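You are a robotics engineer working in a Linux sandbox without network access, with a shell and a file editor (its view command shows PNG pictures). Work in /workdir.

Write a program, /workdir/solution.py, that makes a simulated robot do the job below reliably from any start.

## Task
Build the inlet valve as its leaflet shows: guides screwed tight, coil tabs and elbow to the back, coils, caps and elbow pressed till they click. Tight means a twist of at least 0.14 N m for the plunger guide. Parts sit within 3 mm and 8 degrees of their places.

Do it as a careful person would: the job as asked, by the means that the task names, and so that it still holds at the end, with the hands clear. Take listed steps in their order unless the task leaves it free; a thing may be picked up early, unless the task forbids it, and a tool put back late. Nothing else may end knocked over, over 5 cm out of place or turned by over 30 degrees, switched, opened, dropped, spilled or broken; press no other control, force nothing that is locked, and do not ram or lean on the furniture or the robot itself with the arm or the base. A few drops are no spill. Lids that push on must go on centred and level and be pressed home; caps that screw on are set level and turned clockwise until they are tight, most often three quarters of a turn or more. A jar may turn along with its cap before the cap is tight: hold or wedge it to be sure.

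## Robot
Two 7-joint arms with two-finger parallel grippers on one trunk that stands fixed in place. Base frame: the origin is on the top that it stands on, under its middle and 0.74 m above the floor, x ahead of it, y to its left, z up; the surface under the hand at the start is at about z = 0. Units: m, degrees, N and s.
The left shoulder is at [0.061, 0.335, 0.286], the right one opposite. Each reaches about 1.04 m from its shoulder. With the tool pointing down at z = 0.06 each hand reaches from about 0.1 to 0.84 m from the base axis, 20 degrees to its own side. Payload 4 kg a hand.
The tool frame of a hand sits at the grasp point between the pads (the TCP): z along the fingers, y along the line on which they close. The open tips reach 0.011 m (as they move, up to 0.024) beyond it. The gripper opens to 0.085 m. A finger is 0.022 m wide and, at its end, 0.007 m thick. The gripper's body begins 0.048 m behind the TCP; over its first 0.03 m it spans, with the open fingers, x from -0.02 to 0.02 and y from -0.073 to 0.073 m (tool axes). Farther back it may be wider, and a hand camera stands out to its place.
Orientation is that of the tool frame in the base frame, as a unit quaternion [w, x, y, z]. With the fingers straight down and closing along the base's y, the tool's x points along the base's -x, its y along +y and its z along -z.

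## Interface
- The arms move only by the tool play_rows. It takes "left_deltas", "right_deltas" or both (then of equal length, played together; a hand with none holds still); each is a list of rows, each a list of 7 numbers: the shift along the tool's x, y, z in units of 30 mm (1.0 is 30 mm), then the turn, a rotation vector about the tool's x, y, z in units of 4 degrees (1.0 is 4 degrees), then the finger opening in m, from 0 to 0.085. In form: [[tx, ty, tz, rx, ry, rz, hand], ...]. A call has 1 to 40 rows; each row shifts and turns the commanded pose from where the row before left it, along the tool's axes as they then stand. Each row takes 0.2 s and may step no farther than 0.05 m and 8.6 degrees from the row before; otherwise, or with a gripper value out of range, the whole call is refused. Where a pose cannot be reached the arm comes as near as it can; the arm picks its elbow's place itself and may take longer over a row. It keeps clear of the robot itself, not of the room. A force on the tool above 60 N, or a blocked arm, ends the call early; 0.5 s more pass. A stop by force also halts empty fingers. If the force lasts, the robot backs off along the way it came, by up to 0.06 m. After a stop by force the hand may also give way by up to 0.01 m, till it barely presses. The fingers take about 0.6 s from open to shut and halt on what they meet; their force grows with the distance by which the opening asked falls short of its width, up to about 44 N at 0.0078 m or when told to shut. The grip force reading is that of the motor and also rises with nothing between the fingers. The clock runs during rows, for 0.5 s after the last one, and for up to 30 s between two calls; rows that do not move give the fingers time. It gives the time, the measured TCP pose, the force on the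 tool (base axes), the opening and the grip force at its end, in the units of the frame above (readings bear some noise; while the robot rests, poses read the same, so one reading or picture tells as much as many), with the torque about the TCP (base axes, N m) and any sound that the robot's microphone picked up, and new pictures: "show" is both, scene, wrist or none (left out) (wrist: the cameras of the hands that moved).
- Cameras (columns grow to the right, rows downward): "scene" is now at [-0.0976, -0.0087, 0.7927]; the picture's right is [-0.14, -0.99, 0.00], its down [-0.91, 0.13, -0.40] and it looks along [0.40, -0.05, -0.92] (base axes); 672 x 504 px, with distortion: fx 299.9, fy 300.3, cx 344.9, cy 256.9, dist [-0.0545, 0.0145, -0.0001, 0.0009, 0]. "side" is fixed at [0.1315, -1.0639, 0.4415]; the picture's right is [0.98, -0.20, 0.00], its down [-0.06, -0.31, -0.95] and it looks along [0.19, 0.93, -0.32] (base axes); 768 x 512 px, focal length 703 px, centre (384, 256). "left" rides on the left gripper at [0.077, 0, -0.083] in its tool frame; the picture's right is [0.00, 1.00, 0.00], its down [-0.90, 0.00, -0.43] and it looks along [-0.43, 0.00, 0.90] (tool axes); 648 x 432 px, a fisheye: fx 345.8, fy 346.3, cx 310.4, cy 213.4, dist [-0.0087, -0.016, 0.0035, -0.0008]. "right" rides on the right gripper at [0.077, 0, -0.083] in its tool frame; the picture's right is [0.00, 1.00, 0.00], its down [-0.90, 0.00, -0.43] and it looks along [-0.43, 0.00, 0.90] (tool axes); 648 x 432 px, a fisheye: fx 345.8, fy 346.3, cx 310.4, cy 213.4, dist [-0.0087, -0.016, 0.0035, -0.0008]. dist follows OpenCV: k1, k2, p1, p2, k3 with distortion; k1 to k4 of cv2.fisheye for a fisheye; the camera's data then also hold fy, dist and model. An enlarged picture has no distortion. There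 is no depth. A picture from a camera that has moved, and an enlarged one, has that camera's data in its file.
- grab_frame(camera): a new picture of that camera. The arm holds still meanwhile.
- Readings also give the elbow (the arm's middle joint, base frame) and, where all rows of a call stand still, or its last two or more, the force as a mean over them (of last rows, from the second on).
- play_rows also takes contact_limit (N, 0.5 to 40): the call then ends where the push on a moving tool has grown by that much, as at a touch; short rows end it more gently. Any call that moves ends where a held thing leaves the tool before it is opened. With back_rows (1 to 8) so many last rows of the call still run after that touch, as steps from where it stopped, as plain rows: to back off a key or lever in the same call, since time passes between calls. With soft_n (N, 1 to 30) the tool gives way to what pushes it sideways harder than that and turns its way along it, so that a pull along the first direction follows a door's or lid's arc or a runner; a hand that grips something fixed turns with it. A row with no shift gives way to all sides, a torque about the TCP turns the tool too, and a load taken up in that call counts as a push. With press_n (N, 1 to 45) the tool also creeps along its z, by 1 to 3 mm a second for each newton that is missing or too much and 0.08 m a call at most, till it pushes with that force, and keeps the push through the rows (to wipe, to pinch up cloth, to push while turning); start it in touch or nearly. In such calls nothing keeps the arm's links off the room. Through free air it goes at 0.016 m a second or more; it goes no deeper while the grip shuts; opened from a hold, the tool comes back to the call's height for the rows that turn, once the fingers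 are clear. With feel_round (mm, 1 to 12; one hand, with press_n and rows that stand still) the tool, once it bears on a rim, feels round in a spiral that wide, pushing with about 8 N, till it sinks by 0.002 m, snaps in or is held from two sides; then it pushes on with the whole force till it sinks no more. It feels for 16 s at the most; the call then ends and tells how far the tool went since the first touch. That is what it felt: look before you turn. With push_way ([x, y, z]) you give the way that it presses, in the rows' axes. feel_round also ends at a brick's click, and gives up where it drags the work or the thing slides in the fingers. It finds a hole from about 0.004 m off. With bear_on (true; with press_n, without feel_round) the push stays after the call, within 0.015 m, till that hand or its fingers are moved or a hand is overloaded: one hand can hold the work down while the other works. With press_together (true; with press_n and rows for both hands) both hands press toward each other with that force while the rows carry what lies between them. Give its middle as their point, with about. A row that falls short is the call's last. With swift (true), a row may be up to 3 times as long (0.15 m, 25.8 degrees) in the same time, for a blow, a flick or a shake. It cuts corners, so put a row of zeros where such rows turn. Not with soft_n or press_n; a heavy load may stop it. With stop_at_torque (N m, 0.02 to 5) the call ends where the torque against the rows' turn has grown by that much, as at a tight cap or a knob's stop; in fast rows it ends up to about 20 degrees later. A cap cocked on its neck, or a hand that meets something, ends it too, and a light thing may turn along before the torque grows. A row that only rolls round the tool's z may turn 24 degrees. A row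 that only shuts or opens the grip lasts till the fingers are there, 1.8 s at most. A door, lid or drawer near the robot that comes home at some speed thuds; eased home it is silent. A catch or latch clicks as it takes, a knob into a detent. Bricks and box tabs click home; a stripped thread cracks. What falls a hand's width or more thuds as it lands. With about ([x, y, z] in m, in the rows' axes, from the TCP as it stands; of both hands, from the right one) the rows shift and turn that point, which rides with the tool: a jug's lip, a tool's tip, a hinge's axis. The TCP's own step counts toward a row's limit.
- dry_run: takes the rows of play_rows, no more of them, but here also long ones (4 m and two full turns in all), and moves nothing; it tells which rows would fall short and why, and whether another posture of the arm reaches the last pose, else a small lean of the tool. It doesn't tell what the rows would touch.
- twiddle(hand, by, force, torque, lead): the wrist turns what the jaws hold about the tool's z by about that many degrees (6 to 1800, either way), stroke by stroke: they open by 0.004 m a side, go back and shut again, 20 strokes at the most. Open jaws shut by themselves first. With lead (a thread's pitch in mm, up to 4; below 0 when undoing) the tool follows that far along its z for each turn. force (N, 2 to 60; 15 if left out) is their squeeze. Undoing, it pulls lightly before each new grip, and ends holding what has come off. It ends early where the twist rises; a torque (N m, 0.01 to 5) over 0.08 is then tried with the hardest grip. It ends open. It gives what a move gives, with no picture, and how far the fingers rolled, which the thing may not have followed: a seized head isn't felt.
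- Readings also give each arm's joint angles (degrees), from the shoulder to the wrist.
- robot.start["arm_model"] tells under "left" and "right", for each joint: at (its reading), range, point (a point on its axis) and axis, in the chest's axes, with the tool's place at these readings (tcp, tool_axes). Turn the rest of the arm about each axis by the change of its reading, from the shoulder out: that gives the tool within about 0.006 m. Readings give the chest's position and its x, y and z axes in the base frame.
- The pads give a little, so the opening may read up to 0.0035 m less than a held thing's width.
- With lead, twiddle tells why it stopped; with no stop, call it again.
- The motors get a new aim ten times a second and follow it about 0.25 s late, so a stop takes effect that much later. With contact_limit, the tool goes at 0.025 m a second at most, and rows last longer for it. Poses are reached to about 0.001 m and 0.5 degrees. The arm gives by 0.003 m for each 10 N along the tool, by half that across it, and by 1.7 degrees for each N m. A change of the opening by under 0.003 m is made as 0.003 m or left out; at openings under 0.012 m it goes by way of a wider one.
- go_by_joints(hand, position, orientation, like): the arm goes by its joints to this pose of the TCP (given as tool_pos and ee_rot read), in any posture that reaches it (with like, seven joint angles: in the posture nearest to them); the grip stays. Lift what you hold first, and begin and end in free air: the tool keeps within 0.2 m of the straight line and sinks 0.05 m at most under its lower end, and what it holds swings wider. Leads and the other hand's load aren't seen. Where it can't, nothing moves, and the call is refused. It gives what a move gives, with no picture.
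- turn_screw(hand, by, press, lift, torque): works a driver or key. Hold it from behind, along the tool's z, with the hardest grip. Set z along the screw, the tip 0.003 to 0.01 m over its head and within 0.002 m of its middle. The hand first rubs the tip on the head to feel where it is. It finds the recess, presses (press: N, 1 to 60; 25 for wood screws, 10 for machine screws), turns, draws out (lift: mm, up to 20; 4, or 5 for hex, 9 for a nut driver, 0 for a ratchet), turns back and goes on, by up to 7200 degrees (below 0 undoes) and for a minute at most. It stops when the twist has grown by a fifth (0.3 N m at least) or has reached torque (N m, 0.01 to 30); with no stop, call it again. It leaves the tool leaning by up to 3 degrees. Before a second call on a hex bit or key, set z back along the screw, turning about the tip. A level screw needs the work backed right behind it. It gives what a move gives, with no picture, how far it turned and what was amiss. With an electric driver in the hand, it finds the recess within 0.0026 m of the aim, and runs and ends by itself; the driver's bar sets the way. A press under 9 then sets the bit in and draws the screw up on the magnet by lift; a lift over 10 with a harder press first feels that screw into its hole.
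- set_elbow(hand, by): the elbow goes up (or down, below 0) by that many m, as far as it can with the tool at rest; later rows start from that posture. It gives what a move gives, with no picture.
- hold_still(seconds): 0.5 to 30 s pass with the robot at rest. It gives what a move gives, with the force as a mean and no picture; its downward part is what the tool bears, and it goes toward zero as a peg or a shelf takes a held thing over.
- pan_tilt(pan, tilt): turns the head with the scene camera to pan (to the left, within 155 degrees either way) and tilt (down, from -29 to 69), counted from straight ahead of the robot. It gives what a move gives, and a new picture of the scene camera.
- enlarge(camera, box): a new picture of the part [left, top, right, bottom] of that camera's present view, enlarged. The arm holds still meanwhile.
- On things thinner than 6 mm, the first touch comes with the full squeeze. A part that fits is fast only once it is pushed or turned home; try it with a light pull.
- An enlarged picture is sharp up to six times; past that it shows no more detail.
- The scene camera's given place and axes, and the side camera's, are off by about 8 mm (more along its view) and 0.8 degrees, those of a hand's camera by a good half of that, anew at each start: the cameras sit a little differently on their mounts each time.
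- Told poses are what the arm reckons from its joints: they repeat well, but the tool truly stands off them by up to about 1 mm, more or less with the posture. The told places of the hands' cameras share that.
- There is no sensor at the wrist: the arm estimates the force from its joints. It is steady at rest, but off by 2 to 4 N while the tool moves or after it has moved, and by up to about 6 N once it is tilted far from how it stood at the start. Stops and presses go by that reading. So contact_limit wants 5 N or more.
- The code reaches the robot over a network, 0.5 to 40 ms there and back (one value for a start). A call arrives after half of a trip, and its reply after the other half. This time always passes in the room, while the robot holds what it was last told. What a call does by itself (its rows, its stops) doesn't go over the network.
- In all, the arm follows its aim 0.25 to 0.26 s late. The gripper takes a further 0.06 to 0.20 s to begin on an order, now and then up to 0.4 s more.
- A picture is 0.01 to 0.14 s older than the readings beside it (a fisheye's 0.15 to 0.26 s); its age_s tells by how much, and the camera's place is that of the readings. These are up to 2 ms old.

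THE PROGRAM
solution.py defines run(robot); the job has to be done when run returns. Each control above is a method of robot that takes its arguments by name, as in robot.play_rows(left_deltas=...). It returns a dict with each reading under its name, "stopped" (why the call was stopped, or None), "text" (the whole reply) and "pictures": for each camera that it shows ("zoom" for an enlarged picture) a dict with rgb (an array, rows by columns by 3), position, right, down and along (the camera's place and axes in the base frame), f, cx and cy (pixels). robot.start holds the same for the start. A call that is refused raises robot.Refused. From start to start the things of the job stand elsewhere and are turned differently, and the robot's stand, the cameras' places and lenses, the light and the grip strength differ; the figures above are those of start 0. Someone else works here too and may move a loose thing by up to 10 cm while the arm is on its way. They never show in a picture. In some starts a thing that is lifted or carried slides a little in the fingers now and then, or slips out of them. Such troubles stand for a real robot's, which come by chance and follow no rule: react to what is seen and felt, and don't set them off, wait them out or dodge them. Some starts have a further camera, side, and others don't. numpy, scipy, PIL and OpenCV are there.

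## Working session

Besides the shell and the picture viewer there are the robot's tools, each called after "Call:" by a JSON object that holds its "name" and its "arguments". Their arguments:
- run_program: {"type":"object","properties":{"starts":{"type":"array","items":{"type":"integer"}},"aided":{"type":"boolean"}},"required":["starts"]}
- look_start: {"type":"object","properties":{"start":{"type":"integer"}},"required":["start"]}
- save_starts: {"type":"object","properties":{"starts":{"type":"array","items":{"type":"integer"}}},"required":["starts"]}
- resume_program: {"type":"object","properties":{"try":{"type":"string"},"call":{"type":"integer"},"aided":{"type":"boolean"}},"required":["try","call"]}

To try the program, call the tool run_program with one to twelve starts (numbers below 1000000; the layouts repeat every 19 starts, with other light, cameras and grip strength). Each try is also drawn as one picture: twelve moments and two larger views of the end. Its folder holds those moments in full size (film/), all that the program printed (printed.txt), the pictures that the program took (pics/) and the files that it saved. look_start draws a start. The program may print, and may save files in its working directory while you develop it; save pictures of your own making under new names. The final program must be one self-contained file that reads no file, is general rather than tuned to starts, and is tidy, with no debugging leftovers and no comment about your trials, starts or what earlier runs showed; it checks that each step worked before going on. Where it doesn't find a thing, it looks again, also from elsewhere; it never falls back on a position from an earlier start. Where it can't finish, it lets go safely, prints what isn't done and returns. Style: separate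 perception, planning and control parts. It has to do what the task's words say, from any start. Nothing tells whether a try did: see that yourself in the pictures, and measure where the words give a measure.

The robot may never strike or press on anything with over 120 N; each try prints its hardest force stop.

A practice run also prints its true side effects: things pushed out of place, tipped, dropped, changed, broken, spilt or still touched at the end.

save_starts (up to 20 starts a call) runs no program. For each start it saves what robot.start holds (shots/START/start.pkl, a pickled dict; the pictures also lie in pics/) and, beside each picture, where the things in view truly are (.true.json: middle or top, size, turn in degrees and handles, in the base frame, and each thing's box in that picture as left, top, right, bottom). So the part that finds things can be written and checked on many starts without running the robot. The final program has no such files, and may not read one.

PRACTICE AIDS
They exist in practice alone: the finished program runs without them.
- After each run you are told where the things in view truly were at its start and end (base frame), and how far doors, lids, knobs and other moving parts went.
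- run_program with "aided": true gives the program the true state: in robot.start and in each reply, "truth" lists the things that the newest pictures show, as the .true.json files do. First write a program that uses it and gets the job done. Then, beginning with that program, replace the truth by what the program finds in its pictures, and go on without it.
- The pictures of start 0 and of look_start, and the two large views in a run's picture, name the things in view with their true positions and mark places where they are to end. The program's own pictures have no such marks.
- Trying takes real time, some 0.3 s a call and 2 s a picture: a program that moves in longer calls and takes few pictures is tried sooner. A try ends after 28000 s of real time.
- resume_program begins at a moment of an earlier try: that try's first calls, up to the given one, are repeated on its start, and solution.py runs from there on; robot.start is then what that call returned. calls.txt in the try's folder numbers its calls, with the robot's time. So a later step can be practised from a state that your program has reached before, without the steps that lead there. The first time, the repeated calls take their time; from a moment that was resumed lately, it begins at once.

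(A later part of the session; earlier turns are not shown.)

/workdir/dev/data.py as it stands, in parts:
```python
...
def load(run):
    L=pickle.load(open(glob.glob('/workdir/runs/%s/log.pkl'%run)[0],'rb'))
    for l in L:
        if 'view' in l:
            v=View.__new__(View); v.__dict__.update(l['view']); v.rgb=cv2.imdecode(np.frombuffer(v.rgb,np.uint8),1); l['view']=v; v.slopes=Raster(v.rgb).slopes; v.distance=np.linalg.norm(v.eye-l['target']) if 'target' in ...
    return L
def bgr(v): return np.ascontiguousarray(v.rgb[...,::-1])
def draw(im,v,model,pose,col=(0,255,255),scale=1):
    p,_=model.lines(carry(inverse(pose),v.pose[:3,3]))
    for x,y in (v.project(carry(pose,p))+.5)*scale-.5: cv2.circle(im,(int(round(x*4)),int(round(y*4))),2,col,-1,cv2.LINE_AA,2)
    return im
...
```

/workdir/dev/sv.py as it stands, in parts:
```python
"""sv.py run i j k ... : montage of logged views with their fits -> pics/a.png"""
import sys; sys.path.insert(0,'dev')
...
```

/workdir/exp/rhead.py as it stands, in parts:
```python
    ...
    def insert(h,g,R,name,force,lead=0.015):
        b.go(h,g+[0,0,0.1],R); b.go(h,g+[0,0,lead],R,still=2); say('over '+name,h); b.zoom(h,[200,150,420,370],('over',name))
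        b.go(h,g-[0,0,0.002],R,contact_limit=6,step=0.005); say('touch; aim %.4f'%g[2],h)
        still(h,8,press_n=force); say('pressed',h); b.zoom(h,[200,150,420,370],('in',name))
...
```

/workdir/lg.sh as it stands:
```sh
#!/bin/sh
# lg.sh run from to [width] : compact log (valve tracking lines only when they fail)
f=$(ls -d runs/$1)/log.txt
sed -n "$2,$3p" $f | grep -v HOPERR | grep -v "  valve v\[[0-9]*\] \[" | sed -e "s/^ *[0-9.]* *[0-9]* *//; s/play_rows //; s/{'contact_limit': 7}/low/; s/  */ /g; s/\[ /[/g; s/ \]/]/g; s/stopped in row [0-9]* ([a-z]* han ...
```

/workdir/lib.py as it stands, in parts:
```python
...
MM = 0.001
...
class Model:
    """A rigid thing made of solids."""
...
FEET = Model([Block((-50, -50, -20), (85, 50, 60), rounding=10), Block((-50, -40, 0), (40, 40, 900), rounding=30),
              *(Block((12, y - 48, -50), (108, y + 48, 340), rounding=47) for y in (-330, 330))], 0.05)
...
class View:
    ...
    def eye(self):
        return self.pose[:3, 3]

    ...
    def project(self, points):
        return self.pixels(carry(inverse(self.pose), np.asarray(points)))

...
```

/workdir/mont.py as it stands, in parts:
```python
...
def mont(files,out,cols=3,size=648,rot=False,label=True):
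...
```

Call:
{"name": "run_program", "arguments": {"starts": [318,320,322,323,327,328,330,332]}}

```text
start 318: the program ran to its end; ended at 1234 s after 695 calls; force stops 0; side effects: none; picture: runs/041_start318/film.png
truly, at the start (base frame, m): valve diaphragm middle [0.205, 0.102, 0.019], turned -77.0 degrees; steel plunger middle [0.154, 0.092, 0.015], turned -60.0 degrees; filter screen middle [0.4, 0.16, 0.021], turned -17.0 degrees; valve diaphragm middle [0.332, -0.359, 0.019], turned 77.0 degrees; steel plunger middle [0.319, 0.055, 0.026], turned 93.0 degrees; filter screen middle [0.31, -0.279, 0.021], turned -166.0 degrees; plunger guide middle [0.15, 0.172, 0.014], turned -16.0 degrees; red coil middle [0.152, -0.17, 0.016], turned -66.0 degrees; red dust cap middle [0.263, 0.257, 0.028], turned 152.0 degrees; plunger guide middle [0.161, -0.037, 0.014], turned 106.0 degrees; blue coil middle [0.427, -0.079, 0.027], turned 168.0 degrees; blue dust cap middle [0.413, -0.17, 0.028], turned 107.0 degrees; outlet elbow middle [0.424, 0.011, 0.02], turned -37.0 degrees; valve job board middle [0.341, -0.08, 0.017], turned -90.0 degrees; valve leaflet middle [0.611, -0.35, 0.133], turned -90.0 degrees; valve body middle [0.271, -0.08, 0.034], turned -90.0 degrees
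truly, at the end (base frame, m): valve diaphragm middle [0.287, -0.113, 0.059], turned -82.0 degrees; steel plunger middle [0.286, -0.045, 0.073], turned -60.0 degrees; filter screen middle [0.4, 0.16, 0.021], turned -17.0 degrees; valve diaphragm middle [0.286, -0.046, 0.059], turned 88.0 degrees; steel plunger middle [0.288, -0.113, 0.073], turned 93.0 degrees; filter screen middle [0.31, -0.279, 0.021], turned -166.0 degrees; plunger guide middle [0.287, -0.046, 0.078], turned -62.0 degrees; red coil middle [0.152, -0.17, 0.016], turned -66.0 degrees; red dust cap middle [0.263, 0.257, 0.028], turned 152.0 degrees; plunger guide middle [0.08, -0.054, 0.014], turned 127.0 degrees; blue coil middle [0.427, -0.079, 0.027], turned 168.0 degrees; blue dust cap middle [0.413, -0.17, 0.028], turned 107.0 degrees; outlet elbow middle [0.331, -0.08, 0.052], turned -90.0 degrees
Setback: the guide did not come up.
Setback: the guide is not where it was.
Setback: no guide is to be seen.
Setback: there is no way to take the guide.
Setback: there is no way to take the guide.
Setback: there is no way to take the guide.
Setback: there is no way to take the guide.
Setback: there is no way to take the guide.
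Giving up: too many setbacks.
Not done: guide (blue seat), red coil (red seat), blue coil (blue seat), screen (red inlet), screen (blue inlet), red cap (red inlet), blue cap (blue inlet)

start 320: the program ran to its end; ended at 1680 s after 885 calls; force stops 0; side effects: none; picture: runs/041_start320/film.png
truly, at the start (base frame, m): valve diaphragm middle [0.203, -0.113, 0.019], turned 93.0 degrees; steel plunger middle [0.131, 0.099, 0.015], turned 21.0 degrees; filter screen middle [0.383, 0.039, 0.021], turned 162.0 degrees; valve diaphragm middle [0.339, -0.304, 0.019], turned 0.0 degrees; steel plunger middle [0.334, 0.232, 0.026], turned -70.0 degrees; filter screen middle [0.31, -0.168, 0.021], turned -73.0 degrees; plunger guide middle [0.116, 0.188, 0.014], turned 63.0 degrees; red coil middle [0.237, -0.303, 0.027], turned -61.0 degrees; red dust cap middle [0.279, 0.145, 0.028], turned -21.0 degrees; plunger guide middle [0.142, -0.112, 0.014], turned -138.0 degrees; blue coil middle [0.314, 0.319, 0.027], turned 166.0 degrees; blue dust cap middle [0.433, -0.05, 0.028], turned -42.0 degrees; outlet elbow middle [0.376, 0.293, 0.02], turned -47.0 degrees; valve leaflet middle [0.616, -0.226, 0.133], turned -89.0 degrees; valve job board middle [0.341, 0.02, 0.017], turned -90.0 degrees; valve body middle [0.271, 0.02, 0.034], turned -90.0 degrees
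truly, at the end (base frame, m): valve diaphragm middle [0.286, -0.014, 0.059], turned 95.0 degrees; steel plunger middle [0.286, -0.014, 0.073], turned 22.0 degrees; filter screen middle [0.239, 0.054, 0.055], turned 163.0 degrees; valve diaphragm middle [0.286, 0.054, 0.059], turned 1.0 degrees; steel plunger middle [0.287, 0.054, 0.073], turned -69.0 degrees; filter screen middle [0.239, -0.015, 0.055], turned -72.0 degrees; plunger guide middle [0.287, -0.014, 0.078], turned -25.0 degrees; red coil middle [0.295, 0.054, 0.086], turned -87.0 degrees; red dust cap middle [0.239, 0.054, 0.052], turned -20.0 degrees; plunger guide middle [0.287, 0.054, 0.078], turned 123.0 degrees; blue coil middle [0.295, -0.014, 0.086], turned -89.0 degrees; blue dust cap middle [0.239, -0.014, 0.052], turned -41.0 degrees; outlet elbow middle [0.33, 0.02, 0.052], turned -90.0 degrees
The valve is built.

start 322: the program ran to its end; ended at 1712 s after 915 calls; force stops 0; side effects: none; picture: runs/041_start322/film.png
truly, at the start (base frame, m): valve diaphragm middle [0.141, -0.034, 0.008], turned -2.0 degrees; steel plunger middle [0.153, -0.198, 0.015], turned -105.0 degrees; filter screen middle [0.408, 0.345, 0.021], turned 34.0 degrees; valve diaphragm middle [0.401, 0.018, 0.019], turned 130.0 degrees; steel plunger middle [0.314, 0.452, 0.026], turned -56.0 degrees; filter screen middle [0.346, -0.019, 0.021], turned 172.0 degrees; plunger guide middle [0.171, 0.155, 0.018], turned 48.0 degrees; red coil middle [0.266, -0.152, 0.027], turned -78.0 degrees; red dust cap middle [0.135, 0.257, 0.017], turned 165.0 degrees; plunger guide middle [0.258, -0.214, 0.025], turned 7.0 degrees; blue coil middle [0.441, 0.208, 0.027], turned -157.0 degrees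; blue dust cap middle [0.361, -0.164, 0.028], turned 3.0 degrees; outlet elbow middle [0.439, 0.128, 0.02], turned -41.0 degrees; valve leaflet middle [0.615, -0.15, 0.133], turned -89.0 degrees; valve job board middle [0.341, 0.12, 0.017], turned -90.0 degrees; valve body middle [0.271, 0.12, 0.034], turned -90.0 degrees
truly, at the end (base frame, m): valve diaphragm middle [0.287, 0.085, 0.059], turned -1.0 degrees; steel plunger middle [0.287, 0.085, 0.073], turned -106.0 degrees; filter screen middle [0.24, 0.086, 0.055], turned 33.0 degrees; valve diaphragm middle [0.287, 0.154, 0.059], turned 129.0 degrees; steel plunger middle [0.287, 0.154, 0.073], turned -56.0 degrees; filter screen middle [0.24, 0.153, 0.055], turned 172.0 degrees; plunger guide middle [0.288, 0.153, 0.078], turned -81.0 degrees; red coil middle [0.296, 0.153, 0.086], turned -90.0 degrees; red dust cap middle [0.24, 0.154, 0.052], turned 164.0 degrees; plunger guide middle [0.287, 0.085, 0.078], turned -70.0 degrees; blue coil middle [0.296, 0.085, 0.086], turned -90.0 degrees; blue dust cap middle [0.239, 0.086, 0.052], turned 3.0 degrees; outlet elbow middle [0.331, 0.119, 0.052], turned -92.0 degrees
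Setback: the left camera could not be calibrated.
The valve is built.

start 323: the program ran to its end; ended at 4487 s after 2474 calls; force stops 1, the hardest at 60 N; side effects: none; picture: runs/041_start323/film.png
truly, at the start (base frame, m): valve diaphragm middle [0.273, 0.237, 0.019], turned -95.0 degrees; steel plunger middle [0.16, -0.281, 0.015], turned 48.0 degrees; filter screen middle [0.308, 0.066, 0.021], turned -56.0 degrees; valve diaphragm middle [0.362, -0.375, 0.019], turned 84.0 degrees; steel plunger middle [0.329, 0.266, 0.026], turned -127.0 degrees; filter screen middle [0.308, -0.409, 0.021], turned -177.0 degrees; plunger guide middle [0.119, 0.158, 0.014], turned 165.0 degrees; red coil middle [0.22, -0.393, 0.027], turned 109.0 degrees; red dust cap middle [0.254, 0.081, 0.028], turned 127.0 degrees; plunger guide middle [0.261, -0.227, 0.025], turned -69.0 degrees; blue coil middle [0.328, 0.209, 0.027], turned 95.0 degrees; blue dust cap middle [0.374, -0.148, 0.028], turned -80.0 degrees; outlet elbow middle [0.404, -0.092, 0.02], turned 104.0 degrees; valve leaflet middle [0.62, -0.374, 0.133], turned -89.0 degrees; valve body middle [0.271, -0.08, 0.034], turned -90.0 degrees; valve job board middle [0.341, -0.08, 0.017], turned -90.0 degrees
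truly, at the end (base frame, m): valve diaphragm middle [0.286, -0.051, 0.059], turned -96.0 degrees; steel plunger middle [0.286, -0.051, 0.073], turned 47.0 degrees; filter screen middle [0.237, -0.118, 0.055], turned -57.0 degrees; valve diaphragm middle [0.284, -0.119, 0.059], turned 82.0 degrees; steel plunger middle [0.285, -0.119, 0.073], turned -26.0 degrees; filter screen middle [0.239, -0.049, 0.055], turned 169.0 degrees; plunger guide middle [0.287, -0.051, 0.078], turned -129.0 degrees; red coil middle [0.295, -0.051, 0.086], turned -92.0 degrees; red dust cap middle [0.239, -0.05, 0.052], turned 129.0 degrees; plunger guide middle [0.285, -0.119, 0.078], turned -91.0 degrees; blue coil middle [0.293, -0.119, 0.086], turned -92.0 degrees; blue dust cap middle [0.237, -0.118, 0.052], turned -80.0 degrees; outlet elbow middle [0.33, -0.086, 0.052], turned -91.0 degrees
Setback: the elbow cannot be made out in the fingers.
Setback: the left arm was stopped on its way: stopped (left hand): the held thing left the tool; the commanded pose is now the measured one.
Setback: no plunger is to be seen.
Setback: no plunger is to be seen.
Setback: the plunger cannot be made out in the fingers.
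Setback: the valve is not where it was.
Setback: the red coil did not come up.
The valve is built.

start 327: the program ran to its end; ended at 1716 s after 939 calls; force stops 0; side effects: none; picture: runs/041_start327/film.png
truly, at the start (base frame, m): valve diaphragm middle [0.174, 0.175, 0.013], turned -89.0 degrees; steel plunger middle [0.233, 0.069, 0.026], turned 141.0 degrees; filter screen middle [0.331, 0.229, 0.021], turned 74.0 degrees; valve diaphragm middle [0.288, -0.344, 0.019], turned 66.0 degrees; steel plunger middle [0.37, 0.022, 0.026], turned -159.0 degrees; filter screen middle [0.425, -0.195, 0.021], turned 79.0 degrees; plunger guide middle [0.141, 0.248, 0.014], turned 127.0 degrees; red coil middle [0.15, -0.217, 0.016], turned 119.0 degrees; red dust cap middle [0.14, -0.09, 0.017], turned -8.0 degrees; plunger guide middle [0.144, -0.42, 0.014], turned 152.0 degrees; blue coil middle [0.406, -0.034, 0.027], turned -59.0 degrees; blue dust cap middle [0.365, -0.392, 0.028], turned -89.0 degrees; outlet elbow middle [0.399, 0.122, 0.02], turned 131.0 degrees; valve leaflet middle [0.615, -0.328, 0.133], turned -91.0 degrees; valve job board middle [0.341, -0.08, 0.017], turned -90.0 degrees; valve body middle [0.271, -0.08, 0.034], turned -90.0 degrees
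truly, at the end (base frame, m): valve diaphragm middle [0.287, -0.047, 0.059], turned -61.0 degrees; steel plunger middle [0.287, -0.047, 0.073], turned 140.0 degrees; filter screen middle [0.238, -0.113, 0.055], turned 74.0 degrees; valve diaphragm middle [0.287, -0.115, 0.059], turned 70.0 degrees; steel plunger middle [0.287, -0.115, 0.073], turned -160.0 degrees; filter screen middle [0.24, -0.046, 0.055], turned 78.0 degrees; plunger guide middle [0.287, -0.047, 0.078], turned -77.0 degrees; red coil middle [0.296, -0.047, 0.086], turned -91.0 degrees; red dust cap middle [0.239, -0.046, 0.052], turned -9.0 degrees; plunger guide middle [0.286, -0.115, 0.078], turned 158.0 degrees; blue coil middle [0.295, -0.115, 0.086], turned -93.0 degrees; blue dust cap middle [0.238, -0.114, 0.052], turned -89.0 degrees; outlet elbow middle [0.331, -0.081, 0.052], turned -91.0 degrees
The valve is built.

start 328: the program ran to its end; ended at 1972 s after 1042 calls; force stops 0; side effects: none; picture: runs/041_start328/film.png
truly, at the start (base frame, m): valve diaphragm middle [0.192, -0.206, 0.019], turned 35.0 degrees; steel plunger middle [0.155, -0.209, 0.015], turned 81.0 degrees; filter screen middle [0.399, 0.028, 0.021], turned -121.0 degrees; valve diaphragm middle [0.375, -0.212, 0.019], turned 109.0 degrees; steel plunger middle [0.311, 0.27, 0.026], turned 65.0 degrees; filter screen middle [0.376, -0.31, 0.021], turned -121.0 degrees; plunger guide middle [0.165, 0.014, 0.018], turned -115.0 degrees; red coil middle [0.147, -0.396, 0.016], turned 150.0 degrees; red dust cap middle [0.152, -0.014, 0.017], turned -90.0 degrees; plunger guide middle [0.137, -0.134, 0.014], turned -160.0 degrees; blue coil middle [0.365, 0.203, 0.027], turned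 127.0 degrees; blue dust cap middle [0.346, -0.395, 0.028], turned 136.0 degrees; outlet elbow middle [0.374, 0.138, 0.02], turned -44.0 degrees; valve leaflet middle [0.617, -0.347, 0.133], turned -92.0 degrees; valve job board middle [0.341, -0.08, 0.017], turned -90.0 degrees; valve body middle [0.271, -0.08, 0.034], turned -90.0 degrees
truly, at the end (base frame, m): valve diaphragm middle [0.287, -0.047, 0.059], turned 18.0 degrees; steel plunger middle [0.287, -0.047, 0.073], turned 81.0 degrees; filter screen middle [0.24, -0.046, 0.055], turned -120.0 degrees; valve diaphragm middle [0.286, -0.115, 0.059], turned 108.0 degrees; steel plunger middle [0.286, -0.115, 0.073], turned -160.0 degrees; filter screen middle [0.239, -0.114, 0.055], turned -121.0 degrees; plunger guide middle [0.287, -0.114, 0.078], turned -157.0 degrees; red coil middle [0.295, -0.046, 0.086], turned -89.0 degrees; red dust cap middle [0.239, -0.046, 0.052], turned -90.0 degrees; plunger guide middle [0.287, -0.046, 0.078], turned 72.0 degrees; blue coil middle [0.295, -0.114, 0.086], turned -91.0 degrees; blue dust cap middle [0.239, -0.114, 0.052], turned 134.0 degrees; outlet elbow middle [0.331, -0.081, 0.052], turned -93.0 degrees
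Setback: the left arm was stopped on its way: stopped (left hand): the held thing left the tool; the commanded pose is now the measured one.
The valve is built.

start 330: the program ran to its end; ended at 1917 s after 1015 calls; force stops 0; side effects: none; picture: runs/041_start330/film.png
truly, at the start (base frame, m): valve diaphragm middle [0.13, -0.019, 0.008], turned -164.0 degrees; steel plunger middle [0.222, -0.263, 0.026], turned -127.0 degrees; filter screen middle [0.407, -0.013, 0.021], turned -130.0 degrees; valve diaphragm middle [0.372, -0.312, 0.019], turned 12.0 degrees; steel plunger middle [0.462, 0.063, 0.026], turned -178.0 degrees; filter screen middle [0.335, -0.221, 0.021], turned -47.0 degrees; plunger guide middle [0.142, 0.199, 0.014], turned -152.0 degrees; red coil middle [0.152, -0.342, 0.016], turned -139.0 degrees; red dust cap middle [0.185, 0.253, 0.028], turned -115.0 degrees; plunger guide middle [0.138, -0.16, 0.014], turned -109.0 degrees; blue coil middle [0.386, 0.165, 0.027], turned 41.0 degrees; blue dust cap middle [0.287, -0.396, 0.028], turned 113.0 degrees; outlet elbow middle [0.376, -0.071, 0.02], turned -106.0 degrees; valve job board middle [0.341, -0.08, 0.017], turned -90.0 degrees; valve body middle [0.271, -0.08, 0.034], turned -90.0 degrees; valve leaflet middle [0.621, -0.342, 0.133], turned -91.0 degrees
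truly, at the end (base frame, m): valve diaphragm middle [0.287, -0.047, 0.059], turned -164.0 degrees; steel plunger middle [0.287, -0.047, 0.073], turned -124.0 degrees; filter screen middle [0.239, -0.046, 0.055], turned -130.0 degrees; valve diaphragm middle [0.286, -0.114, 0.059], turned 11.0 degrees; steel plunger middle [0.286, -0.114, 0.073], turned -178.0 degrees; filter screen middle [0.238, -0.115, 0.055], turned -46.0 degrees; plunger guide middle [0.287, -0.047, 0.078], turned 141.0 degrees; red coil middle [0.295, -0.047, 0.086], turned -92.0 degrees; red dust cap middle [0.239, -0.046, 0.052], turned -141.0 degrees; plunger guide middle [0.286, -0.115, 0.078], turned 122.0 degrees; blue coil middle [0.295, -0.115, 0.086], turned -92.0 degrees; blue dust cap middle [0.238, -0.114, 0.052], turned 115.0 degrees; outlet elbow middle [0.33, -0.081, 0.052], turned -91.0 degrees
The valve is built.

start 332: the program ran to its end; ended at 2192 s after 1191 calls; force stops 0; side effects: none; picture: runs/041_start332/film.png
truly, at the start (base frame, m): valve diaphragm middle [0.16, 0.251, 0.009], turned 105.0 degrees; steel plunger middle [0.165, -0.104, 0.004], turned 88.0 degrees; filter screen middle [0.319, 0.173, 0.021], turned 77.0 degrees; valve diaphragm middle [0.379, -0.171, 0.019], turned 169.0 degrees; steel plunger middle [0.336, 0.236, 0.026], turned -64.0 degrees; filter screen middle [0.417, -0.066, 0.021], turned -169.0 degrees; plunger guide middle [0.165, 0.313, 0.014], turned -125.0 degrees; red coil middle [0.155, -0.031, 0.016], turned -38.0 degrees; red dust cap middle [0.144, 0.175, 0.016], turned 101.0 degrees; plunger guide middle [0.175, -0.299, 0.021], turned -179.0 degrees; blue coil middle [0.416, 0.093, 0.027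], turned 167.0 degrees; blue dust cap middle [0.388, -0.26, 0.028], turned 43.0 degrees; outlet elbow middle [0.374, 0.297, 0.02], turned 171.0 degrees; valve body middle [0.271, 0.02, 0.034], turned -90.0 degrees; valve job board middle [0.341, 0.02, 0.017], turned -90.0 degrees; valve leaflet middle [0.611, -0.25, 0.133], turned -90.0 degrees
truly, at the end (base frame, m): valve diaphragm middle [0.287, -0.015, 0.059], turned -111.0 degrees; steel plunger middle [0.288, 0.054, 0.073], turned 130.0 degrees; filter screen middle [0.239, 0.054, 0.055], turned 77.0 degrees; valve diaphragm middle [0.288, 0.054, 0.059], turned 168.0 degrees; steel plunger middle [0.287, -0.014, 0.073], turned -64.0 degrees; filter screen middle [0.239, -0.014, 0.056], turned -169.0 degrees; plunger guide middle [0.287, 0.054, 0.078], turned 170.0 degrees; red coil middle [0.296, 0.054, 0.086], turned -93.0 degrees; red dust cap middle [0.239, 0.054, 0.052], turned 134.0 degrees; plunger guide middle [0.287, -0.014, 0.078], turned 73.0 degrees; blue coil middle [0.295, -0.014, 0.086], turned -91.0 degrees; blue dust cap middle [0.239, -0.014, 0.052], turned 43.0 degrees; outlet elbow middle [0.331, 0.019, 0.052], turned -92.0 degrees
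Setback: the diaphragm has slid too far in the fingers.
Setback: the left arm does not reach its goal.
The valve is built.
```

```bash
cd /workdir; n=$(grep -n "DO guide (blue seat) attempt 0" runs/041_start318/log.txt | cut -d: -f1); ./lg.sh 041_start318 $n $((n+48)) 170
```

```text
=== DO guide (blue seat) attempt 0 call 388 MB 289
study v[74, 75] guide@[160.2 -35.4 13.8] tilt 106 hd -120 sup 0.61 sh 0.32
plan right final False lean 43/65 open 51.4/51.4 cost 6.4 goal [222.5 160.7 11.] grip [-17.4 3.9 22.2] 
grip 51.4 -> 51.7 g 0.0 F [-0.2 1.5 0.1] Tz 0.0 dT -0.01
hoverfit v[76] [-0 -1.2 0.] 0.52 was 0.61
#402 r low [155.8 -35.4 32.2] F [0.1 0.2 -0.1] Tz 0.01 w 51.7 g 0.1 
lower [0.2 0 0 -0.4 0 -0.3]
grip 26.4 -> 35.3 g 46.1 F [0.8 0.2 -0.7] Tz -0.06 dT 0.07
#404 r {} [155.5 -35.9 75.7] F [1.5 -1.9 -1.2] Tz -0.25 w 24.7 g 0.0 STOP the held thing left the tool; the comma 
!!! SETBACK the guide did not come up call 404
grip 51.4 -> 51.7 g 0.0 F [0.8 0 -0.7] Tz -0.21 dT 0.00
=== DO guide (blue seat) attempt 1 call 415 MB 432
stock wanting {}
study v[79, 80] guide@[150.3 -5.3 14.] tilt 105 hd -150 sup 0.68 sh 0.28
plan right final False lean 45/60 open 51.4/51.4 cost 6.2 goal [442 19.8 11.] grip [-15.8 -0.2 23.2] 
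grip 51.4 -> 51.7 g 0.1 F [-0.2 1.2 -0.6] Tz -0.01 dT -0.01
hoverfit v[81] [-0.8 0.3 -0.] 0.09 was 0.68
!!! SETBACK the guide is not where it was call 431
=== DO guide (blue seat) attempt 2 call 432 MB 432
study v[82, 83] 
stock wanting {guide: 1}
study v[94, 95] 
stock wanting {guide: 1}
stock wanting {guide: 1}
study v[116, 117] 
stock wanting {guide: 1, diaphragm: -1}
stock wanting {guide: 1, diaphragm: -1}
study v[138, 139] diaphragm@[195.5 242.9 19.8] tilt 109 hd -180 sup 0.27 sh 0.04; diaphragm@[195.8 220.7 20.2] tilt 113 hd 180 sup 0.31 sh 0.03
stock wanting {guide: 1}
stock wanting {guide: 1}
study v[160, 161] guide@[79.1 -52.7 13.9] tilt 107 hd -150 sup 0.43 sh 0.17
stock wanting {diaphragm: -1}
!!! SETBACK no guide is to be seen call 665
=== DO guide (blue seat) attempt 3 call 666 MB 432
study v[162, 163] guide@[79 -52.6 14.1] tilt 107 hd -150 sup 0.59 sh 0.16
plan None None
!!! SETBACK there is no way to take the guide call 670
=== DO guide (blue seat) attempt 4 call 671 MB 457
study v[164, 165] guide@[78.9 -52.4 13.8] tilt 106 hd -150 sup 0.68 sh 0.13
plan None None
!!! SETBACK there is no way to take the guide call 675
=== DO guide (blue seat) attempt 5 call 676 MB 457
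study v[166, 167] guide@[79.3 -53 13.8] tilt 106 hd -150 sup 0.53 sh 0.20
plan None None
!!! SETBACK there is no way to take the guide call 680
=== DO guide (blue seat) attempt 6 call 681 MB 457
study v[168, 169] guide@[79.1 -52.5 14.] tilt 107 hd -150 sup 0.67 sh 0.09; plunger@[-87.4 -91.4 4.7] tilt 87 hd 78 sup 0.35 sh 0.14
plan None None
!!! SETBACK there is no way to take the guide call 685
```

```bash
cd /workdir && grep -n "SETBACK\|=== DO\|above 60\|60 N" runs/041_start323/log.txt | sed -e 's/  */ /g' | cut -c1-150 | head -40; grep -n -i "force" runs/041_start323/log.txt | grep -v "changed by" | cut -c1-220
```

```text
11: 272.4 50 !!! SETBACK the right arm finds no way to its goal call 148
16: 397.4 72 !!! SETBACK the right arm finds no way to its goal call 224
25: 484.1 82 === DO elbow (outlet) attempt 0 call 272 MB 317
35: 521.9 88 !!! SETBACK the elbow cannot be made out in the fingers call 292
40: 550.6 88 === DO elbow (outlet) attempt 1 call 308 MB 317
53: 653.7 98 !!! SETBACK the left arm was stopped on its way: stopped (left hand): the held thing left the tool; the commanded pose is now the measure
55: 660.6 98 === DO elbow (outlet) attempt 2 call 370 MB 323
93: 818.9 108 === DO diaphragm (red seat) attempt 0 call 453 MB 334
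114: 876.8 112 === DO diaphragm (blue seat) attempt 0 call 490 MB 334
135: 928.4 116 === DO plunger (red seat) attempt 0 call 525 MB 334
159:1037.6 124 === DO plunger (blue seat) attempt 0 call 588 MB 334
175:1321.7 174 !!! SETBACK the right arm finds no way to its goal call 755
191:1681.6 216 !!! SETBACK no plunger is to be seen call 961
192:1683.7 216 === DO plunger (blue seat) attempt 1 call 962 MB 336
243:2548.4 335 !!! SETBACK no plunger is to be seen call 1448
244:2551.0 335 === DO plunger (blue seat) attempt 2 call 1449 MB 365
262:2831.3 377 !!! SETBACK the plunger cannot be made out in the fingers call 1599
267:2853.7 377 === DO plunger (blue seat) attempt 3 call 1612 MB 501
294:2952.3 390 === DO guide (red seat) attempt 0 call 1667 MB 501
359:3270.0 404 === DO guide (blue seat) attempt 0 call 1807 MB 501
399:3445.0 424 !!! SETBACK the valve is not where it was call 1918
404:3461.3 424 === DO guide (blue seat) attempt 1 call 1928 MB 501
452:3714.8 435 === DO red coil (red seat) attempt 0 call 2032 MB 501
473:3788.4 440 !!! SETBACK the red coil did not come up call 2080
475:3799.0 440 === DO red coil (red seat) attempt 1 call 2091 MB 501
517:3952.6 452 === DO blue coil (blue seat) attempt 0 call 2178 MB 501
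559:4117.7 464 === DO screen (red inlet) attempt 0 call 2266 MB 501
584:4192.2 469 === DO screen (blue inlet) attempt 0 call 2309 MB 501
606:4256.9 473 === DO red cap (red inlet) attempt 0 call 2346 MB 501
633:4327.9 479 === DO blue cap (blue inlet) attempt 0 call 2390 MB 501
660:4408.1 484 === DO elbow (outlet) attempt 0 call 2436 MB 501
665:4427.9 487 === DO red coil (red seat) attempt 0 call 2445 MB 501
670:4448.0 490 === DO blue coil (blue seat) attempt 0 call 2454 MB 501
675:4457.5 493 === DO red cap (red inlet) attempt 0 call 2459 MB 501
680:4469.9 495 === DO blue cap (blue inlet) attempt 0 call 2465 MB 501
88: 802.0  106   #444 l play_rows {'press_n': 45} [321.5 -80.8  93.8] F [-0.9  0.7  4.4] Tz 0.15 w 0.0 g 34.8 STOP stopped in row 4 (left hand): the force on the tool passed its limit a HEARD snap 
342:3208.5  402   #1777 r twiddle {'by': 1260, 'force': 20, 'torque': 0.15, 'lead': 1.5} [287.2 -46.1 101.2] F [-2.1  2.3  0.8] Tz -0.14 w 19.9 g 0.1   rolled 940.0
343:3230.5  402   #1778 r twiddle {'by': 1260, 'force': 20, 'torque': 0.15, 'lead': 1.5} [287.3 -45.9 101.1] F [-1.6  1.9  0.2] Tz -0.09 w 19.9 g 0.0 STOP the twist at the wrist rose to the torque asked for  rolled 32.0
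434:3649.5  433   #1996 r twiddle {'by': 1260, 'force': 20, 'torque': 0.15, 'lead': 1.5} [ 285.1 -118.4  100.7] F [-0.7  1.5  0.8] Tz -0.18 w 19.9 g 0.1 STOP the twist at the wrist rose to the torque asked for  rolled 94
436:3660.5  433   #1997 r twiddle {'by': 1260, 'force': 20, 'torque': 0.15, 'lead': 1.5} [ 285.2 -118.2  100.5] F [-3.   1.4  0.4] Tz -0.07 w 19.9 g 0.0 STOP the twist at the wrist rose to the torque asked for  rolled 1.
```

View /workdir/runs/041_start318/film.png

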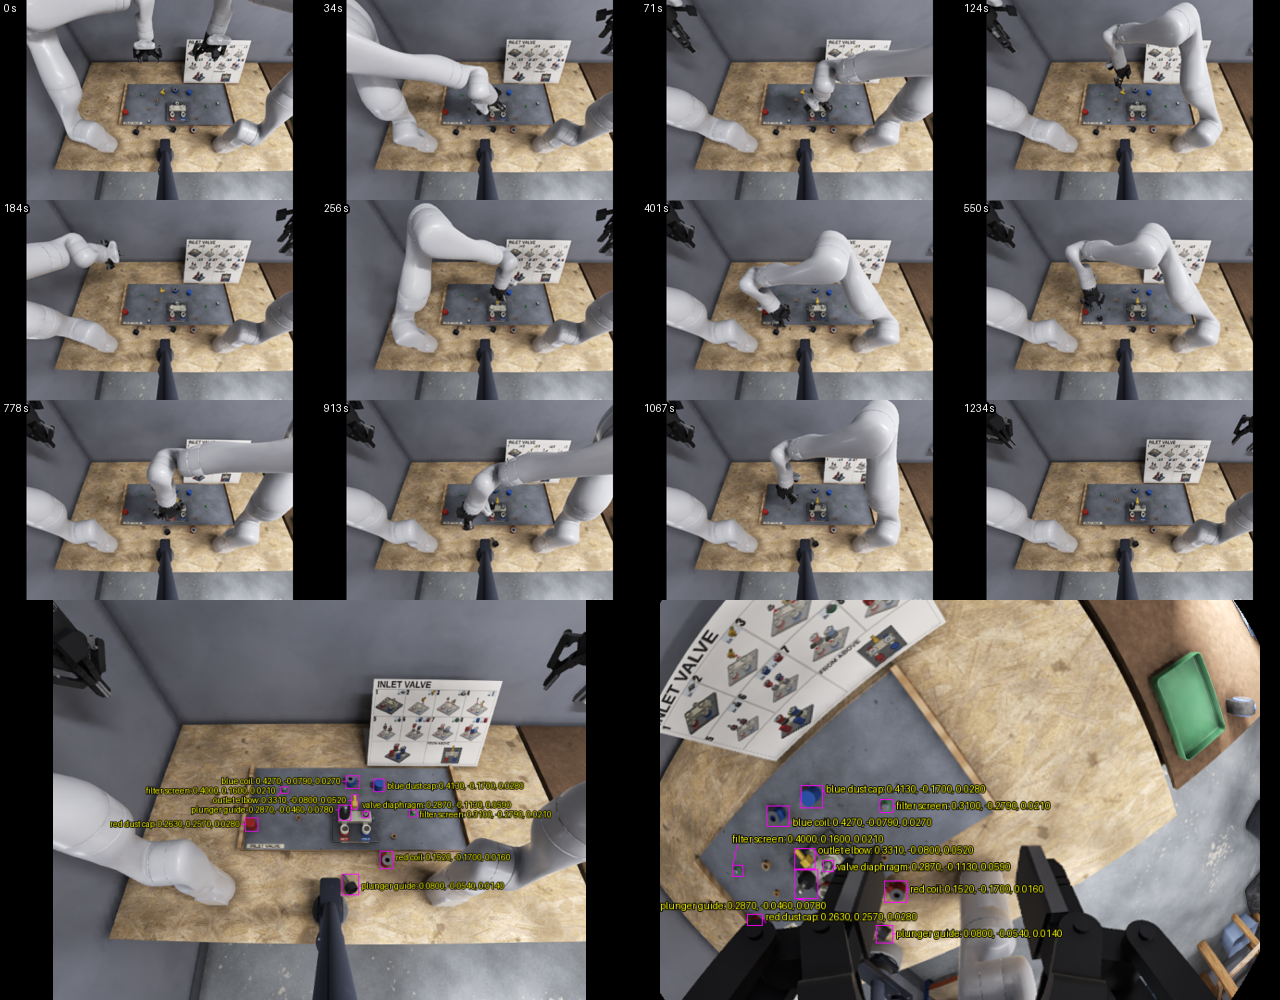

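```bash
cd /workdir && cat > dev/x_foot.py <<'E'
import sys; sys.path.insert(0,'dev')
from data import *
L=load('041_start318'); ims=[]
for i in (160,161,162,163,164,165):
    v=L[i]['view']; im=bgr(v)
    for s in FEET.solids[:1]: draw(im,v,Model([s],2*MM),np.eye(4),(0,255,255))
    for x in range(0,101,20):
        for y in range(-80,81,20):
            p=v.project(np.array([[x*MM,y*MM,0]]))[0]; cv2.circle(im,tuple(int(a) for a in p),3,(0,0,255) if x and y else (0,255,0),-1)
    cv2.putText(im,'%d eye %s'%(i,(v.eye*1000).round()),(4,24),0,.7,(0,255,0),2); ims.append(im)
mont(ims,'pics/a.png',3,600)
E
python3 dev/x_foot.py; cat src/f_plans.py
```

```text
# ======================================================================================
# Planning, part 2: how to take a part, where to put it, and how to reach it in the valve
# ======================================================================================

# The hand camera's line of sight to the pads.
SIGHT = Cloud(np.linspace(CAMERA_ON_TOOL[:3, 3], (0.02, 0, 0), 24))


@dataclasses.dataclass(eq=False)
class Plan:
    """How an arm takes a thing and where it puts it."""

    arm: "Arm"
    thing: Thing
    grip: np.ndarray            # the tool's pose in the thing's frame
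    width: float
    opening: float
    goal: np.ndarray            # the thing's pose when it is let go
    release: float
    final: bool                 # whether the goal is in the valve
    cost: float


def tightness(gap):
    """What it costs to pass something by so little."""
    return np.where(gap > 0.8 * MM, 2 * ramp(gap, 3 * MM, 0.5 * MM) ** 2, np.inf)


def room_for(poses, width, obstacles, own):
    """The best opening for a hand that comes down to each pose and shuts on a width, and what that costs."""
    def gaps(opening, chosen, heights, obstacles):
        stack = np.vstack([raised(poses[chosen], z * MM) for z in heights])
        return hand_cloud(opening).clearance(stack, obstacles, 4 * MM).reshape(len(heights), -1).min(0)

    shut = tightness(gaps(width, slice(None), [0], obstacles))
    openings, costs = np.zeros(len(poses)), np.full(len(poses), np.inf)
    for spare, penalty in ((16 * MM, 0.0), (10 * MM, 0.4), (6.5 * MM, 1.0)):
        chosen = np.flatnonzero(costs > shut + penalty)
        if len(chosen):
            cost = np.maximum(shut[chosen], tightness(gaps(width + spare, chosen, range(0, 40, 7), obstacles + own)))
            openings[chosen[cost + penalty < costs[chosen]]] = width + spare
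            costs[chosen] = np.minimum(costs[chosen], cost + penalty)
    return openings, costs + 0.7 * (SIGHT.clearance(poses, obstacles, 4 * MM) < 3 * MM)


def clears_itself(kind, grips, width):
    """Whether the pads can shut without the hand meeting any other part of the thing."""
    hand, own = hand_cloud(width + 2 * MM), [(kind.model, np.eye(4))]
    return np.minimum(hand.clearance(grips, own, MM), hand.clearance(grips @ shift(z=MM), own, MM)) > 0.3 * MM


@functools.lru_cache(maxsize=None)
def pinch_frame(hold, sign, approach):
    """The tool's axes at the middle of a hold, turned about the closing line by the approach."""
    closing = sign * np.array(hold.closing or (0, 1, 0), float)
    down = -UP if abs(closing[2]) < 0.5 else np.array([1.0, 0, 0])
    return frame(np.array([np.cross(closing, down), closing, down]).T, hold.contacts.mean(0)) @ turn("y", approach)


@functools.lru_cache(maxsize=400)
def pinches(kind, hold, sign, approach):
    """Tool poses in the part's frame that put the pads on a hold from one direction, and their costs."""
    tip = tip_reach(hold.width)
    grips = pinch_frame(hold, sign, approach) @ shifts(
        [(x * MM, 0, depth * MM - tip) for x in range(-16, 17, 2) for depth in range(-12, 16)])
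    contacts = carry(inverse(grips), hold.contacts)
    covered = (np.abs(contacts[..., 0]) < PAD_HALF_WIDTH - MM) & (np.abs(contacts[..., 2] - tip + 18 * MM) < 17.5 * MM)
    count = covered.sum(-1)
    off_centre = np.abs((contacts[..., 0] * covered).sum(-1)) / np.maximum(count, 1) / PAD_HALF_WIDTH
    costs = 4 * ramp(count, min(12, len(hold.contacts)), 2) ** 2 + ramp(count, 22, 6) + off_centre
    usable = count >= 3
    usable[usable] = clears_itself(kind, grips[usable], hold.width)
    return grips[usable], costs[usable]


@dataclasses.dataclass(eq=False)
class Destination:
    """Poses, alike but for place and heading, at which a thing may be let go; and what each costs."""

    goals: np.ndarray
    costs: np.ndarray
    most_lean: float
    final: bool


def directions(hold, pose):
    """The ways from which a hold may be taken: a spin about the thing's z axis, a side and an approach."""
    if hold.closing is not None:
        return itertools.product([0], (1, -1), range(-180, 180, 5))
    if abs(pose[2, 2]) > 0.99:
        return itertools.product(range(0, 360, 15), [1], range(-180, 180, 10))
    spins = [uphill(pose) + flip + roll for flip in (0, 180) for roll in (-28, -14, 0, 14, 28)]
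    return itertools.product(spins, [1], range(-180, 180, 5))


def finger_costs(bench, kind, pose, destination, width, grips):
    """What it costs that the fingers come near the thing on their way down, or near the valve in the end."""
    tips = np.array([(x, y, tip_reach(width)) for x in np.linspace(-1, 1, 5) * PAD_HALF_WIDTH
                     for y in (width / 2 + MM, width / 2 + 6 * MM)])
    costs = np.zeros(len(grips))
    if destination.final:
        in_valve = inverse(bench.valve.pose) @ destination.goals[0] @ grips
        costs += tightness(bench.valve.kind.model.distance(carry(in_valve, tips)).min(1))
    if abs(pose[2, 2]) < 0.99:
        edges = np.vstack([tips[[1, -1]] - back * MM * UP for back in (0, 8, 16, 24)])
        falling = inverse(pose) @ np.stack([raised(pose @ grips, z * MM) for z in range(0, 37, 6)])
        costs += 3 * ramp(kind.model.distance(carry(falling, edges)).min((0, 2)), 4 * MM, 0) ** 2
    return costs


def grasps(bench, kind, pose, destination):
    """Grips, widths and costs for each direction from which a thing can be taken and also put down.

    Beside the best grip there is a higher one, for where the hand is short of room.
    """
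    goal, found = destination.goals[0], []
    for hold in kind.holds:
        hand = hand_cloud(hold.width + 6 * MM)
        for spin, sign, approach in directions(hold, pose):
            axes = turns("z", spin) @ pinch_frame(hold, sign, approach)
            here, there = pose @ axes, goal @ axes
            slope = max(abs(here[2, 1]), abs(there[2, 1]))
            if slope > 0.5 or here[2, 2] > -0.24 or there[2, 2] > -np.cos(np.radians(destination.most_lean + 3)):
                continue
            grips, costs = pinches(kind, hold, sign, approach)
            grips = turns("z", spin) @ grips
            costs = costs + hold.cost + 3 * slope
            for owner, tool, level in ((pose, here, kind.model.lowest(pose)), (goal, there, BOARD_TOP)):
                costs += tightness(hand.lowest(tool) + (owner @ grips)[:, 2, 3] - tool[2, 3] - level)
                costs += 0.3 * (lean(tool) > 4) + (lean(tool) / 70) ** 3
            heights = (pose @ grips)[:, 2, 3]
            for _ in range(2):
                tried = np.argsort(costs)[:min(120, np.isfinite(costs).sum())]
                if not len(tried):
                    break
                totals = costs[tried] + finger_costs(bench, kind, pose, destination, hold.width, grips[tried])
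                best = tried[totals.argmin()]
                if np.isfinite(totals.min()) and (kind.round or clears_itself(kind, grips[[best]], hold.width)[0]):
                    end_on = ramp(angle_between(camera_place(grips[best]) - kind.model.bounds[0], UP), 28, 10)
                    found.append((grips[best], hold.width, totals.min() + end_on))
                costs = np.where(heights > heights[best] + 5 * MM, costs + 0.5, np.inf)
    return [np.array(column) for column in zip(*found)] or [np.zeros((0, 4, 4)), np.zeros(0), np.zeros(0)]


def outlook(arms, bench, kind, poses, destination):
    """Roughly what it will cost to bring a thing from each of these poses on to a destination."""
    all_grips, widths, all_costs = grasps(bench, kind, poses[0], destination)
    best = np.full(len(poses), np.inf)
    for width in set(widths):
        chosen = np.flatnonzero(widths == width)[np.argsort(all_costs[widths == width])[:24]]
        grips = all_grips[chosen]
        costs = all_costs[chosen] + room_for(poses[0] @ grips, width, [], [(kind.model, poses[0])])[1]
        for arm in arms:
            onward = (arm.kinematics.strain(destination.goals[::5] @ grips[:, None]) + destination.costs[::5]).min(1)
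            total = costs + onward + arm.kinematics.strain(poses[:, None] @ grips)
            for choice in np.argsort(total, axis=1).T[:3]:
                cost = total[np.arange(len(poses)), choice]
                better = np.flatnonzero(cost < best - 0.3)
                room = room_for(poses[better] @ grips[choice[better]], width, bench.obstacles(arm.side), [])[1]
                best[better] = np.minimum(best[better], cost[better] + room)
    return best


def plan_move(arm, bench, thing, choices, destination, dice, ceiling):
    """The best way for one arm to bring a thing to a destination for less than the ceiling, or None."""
    grips, widths, costs = choices
    picks, places = thing.pose @ grips, destination.goals @ grips[:, None]
    swing = np.abs(wrapped(heading(places @ turn("z", 90)) - heading(picks @ turn("z", 90))[:, None]))
    total = ((costs + dice(len(costs)) + arm.kinematics.strain(picks))[:, None] + arm.kinematics.strain(places)
             + destination.costs + dice(len(destination.costs)) + swing / 400 + 0.5 * arm.parked)
    obstacles, own = bench.obstacles(arm.side), [(thing.kind.model, thing.pose)]
    openings, releases = np.full(len(picks), -1.0), np.full(total.shape, -1.0)
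    for _ in range(40):
        rows, columns = np.unravel_index(np.argsort(total, axis=None)[:32], total.shape)
        if releases[rows[0], columns[0]] >= 0 or total[rows[0], columns[0]] >= ceiling:
            break
        for width in set(widths[rows]):
            fresh = np.unique(rows[(openings[rows] < 0) & (widths[rows] == width)])
            if len(fresh):
                openings[fresh], extra = room_for(picks[fresh], width, obstacles, own)
                total[fresh] += extra[:, None]
            fresh = (releases[rows, columns] < 0) & (widths[rows] == width) & (total[rows, columns] < ceiling)
            if fresh.any():
                pairs = rows[fresh], columns[fresh]
                releases[pairs], extra = room_for(places[pairs], width, obstacles, [])
                total[pairs] += extra
    total[releases < 0] = np.inf
    row, column = np.unravel_index(total.argmin(), total.shape)
    if total[row, column] >= ceiling:
        return None
    return Plan(arm, thing, grips[row], widths[row], openings[row], destination.goals[column],
                releases[row, column], destination.final, total[row, column])


def free_spots(bench, thing):
    """Roomy spots on the board, spread out, best near the thing's way to the valve; and their costs."""
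    spots = carry(bench.board, np.array([(x, y, BOARD_TOP) for x in np.arange(-0.12, 0.11, 0.02)
                                         for y in np.arange(-0.3, 0.31, 0.02)]))
    room = np.min([other.kind.model.distance(carry(inverse(other.pose), spots + 10 * MM * UP))
                   for other in bench.things], axis=0)
    costs = np.where(room > thing.radius + 5 * MM, 2 * ramp(room, 75 * MM, 25 * MM), np.inf)
    costs += np.linalg.norm(spots - thing.middle, axis=1) + np.linalg.norm(spots - bench.valve.middle, axis=1)
    for place in bench.shunned:
        costs += 5 * (np.linalg.norm((spots - place)[:, :2], axis=1) < 50 * MM)
    chosen = []
    for index in np.argsort(costs):
        if all(np.linalg.norm(spots[index] - spots[i]) > 70 * MM for i in chosen):
            chosen.append(index)
    return spots[chosen[:10]], costs[chosen[:10]] - costs.min()


def resting_poses(kind, spots, tilt, spin):
    """Poses at each of the spots and at all headings in which a thing just touches the board."""
    pose = turn("y", tilt) @ turn("z", spin) @ shifts(-kind.model.bounds[0])
    poses = turns("z", range(0, 360, 20)) @ raised(pose, -kind.model.lowest(pose))
    return (shifts(spots)[:, None] @ poses).reshape(-1, 4, 4)


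def stations(thing):
    """The (tilt, spin, cost) of each rest in which a thing may be put down on its way, the handiest first."""
    kind, own_spin = thing.kind, 180 - uphill(thing.pose)
    found = [(*kind.rests[0], kind.unsteady), (*kind.rests[1], 0)]
    if thing.tilt > 170 and not kind.reversible:
        found.append((*kind.rests[2], 5))
    if thing.tilt > 5 and not (kind.round and abs(thing.tilt - kind.rests[1][0]) < 10):
        found.append((thing.tilt, own_spin, 3))
    return [(tilt, own_spin if kind.round else spin, cost) for tilt, spin, cost in found]


def destinations(arms, bench, thing, step, reluctance):
    """A thing's home, and then its stations on the board, each with the cost of going on to an earlier one."""
    kind = thing.kind
    homes = bench.valve.pose @ step.home @ turns("z", range(0, 360, 15) if kind.round else [0])
    found = [Destination(homes, np.zeros(len(homes)), step.lean, True)]
    yield found[0]
    spots, spot_costs = free_spots(bench, thing)
    for tilt, spin, cost in stations(thing):
        settled = resting_poses(kind, spots, tilt, spin)
        onward = np.min([outlook(arms, bench, kind, settled, later) for later in found], axis=0)
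        costs = np.repeat(spot_costs, len(settled) // len(spots)) + reluctance + cost + onward
        released = resting_poses(kind, spots, tilt or min(kind.righting, thing.tilt), spin)
        found.append(Destination(released, costs, 73, False))
        yield found[-1]


def plan_next(arms, bench, thing, step, dice, reluctance, due=True):
    """The best next move for a thing: into the valve if it is due, or onto the board in a handy pose; or None.

    dice(count) gives small random costs, and reluctance is what a further move is taken to cost.
    """
    kind, bench, best = thing.kind, bench.without(thing), None
    readings = [thing, dataclasses.replace(thing, pose=thing.pose @ kind.flip)] if kind.reversible else [thing]
    for rank, destination in enumerate(destinations(arms, bench, thing, step, reluctance), 1):
        for reading in readings if due or not destination.final else ():
            choices = grasps(bench, kind, reading.pose, destination)
            for arm in sorted(arms, key=lambda arm: arm.parked) if len(choices[0]) else ():
                best = plan_move(arm, bench, reading, choices, destination, dice, best.cost if best else np.inf) or best
        if best and best.cost < reluctance * rank + 1.5:
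            break
    return best


def upright_pose(valve, step, height, opening, headings):
    """Tool poses that hold the finger tips on a step's axis at a height over its home."""
    return valve.pose @ step.home @ shift(z=height + tip_reach(opening)) @ turns("z", headings) @ TOOL_DOWN


def plan_upright(arms, bench, step, height, opening, dice, headings, swing):
    """The arm and the heading with most room for working on a fitted part from above.

    The bench must not hold that part. The hand has to be free to turn clockwise by the swing.
    """
    swept = np.array(headings)[:, None] - np.linspace(0, swing, 1 + int(np.ceil(abs(swing) / 15)))
    poses, options = upright_pose(bench.valve, step, height, opening, swept), []
    for arm in arms:
        obstacles = bench.obstacles(arm.side)
        gaps = hand_cloud(opening).clearance(poses.reshape(-1, 4, 4), obstacles, 8 * MM).reshape(swept.shape)
        costs = (tightness(gaps / 2) + arm.kinematics.strain(poses)).max(1)
        costs += (0.7 * (SIGHT.clearance(poses[:, 0], obstacles, 4 * MM) < 3 * MM) + dice(len(costs))
                  + 1.5 * arm.parked + np.abs(arm.kinematics.postures(poses)[..., 0, 6]).mean(1) / 200)
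        options.append((costs.min(), arm, headings[costs.argmin()]))
    cost, arm, chosen = min(options, key=lambda option: option[0])
    if not np.isfinite(cost):
        raise Setback(f"no room for the hand over the {step}")
    return arm, chosen
```

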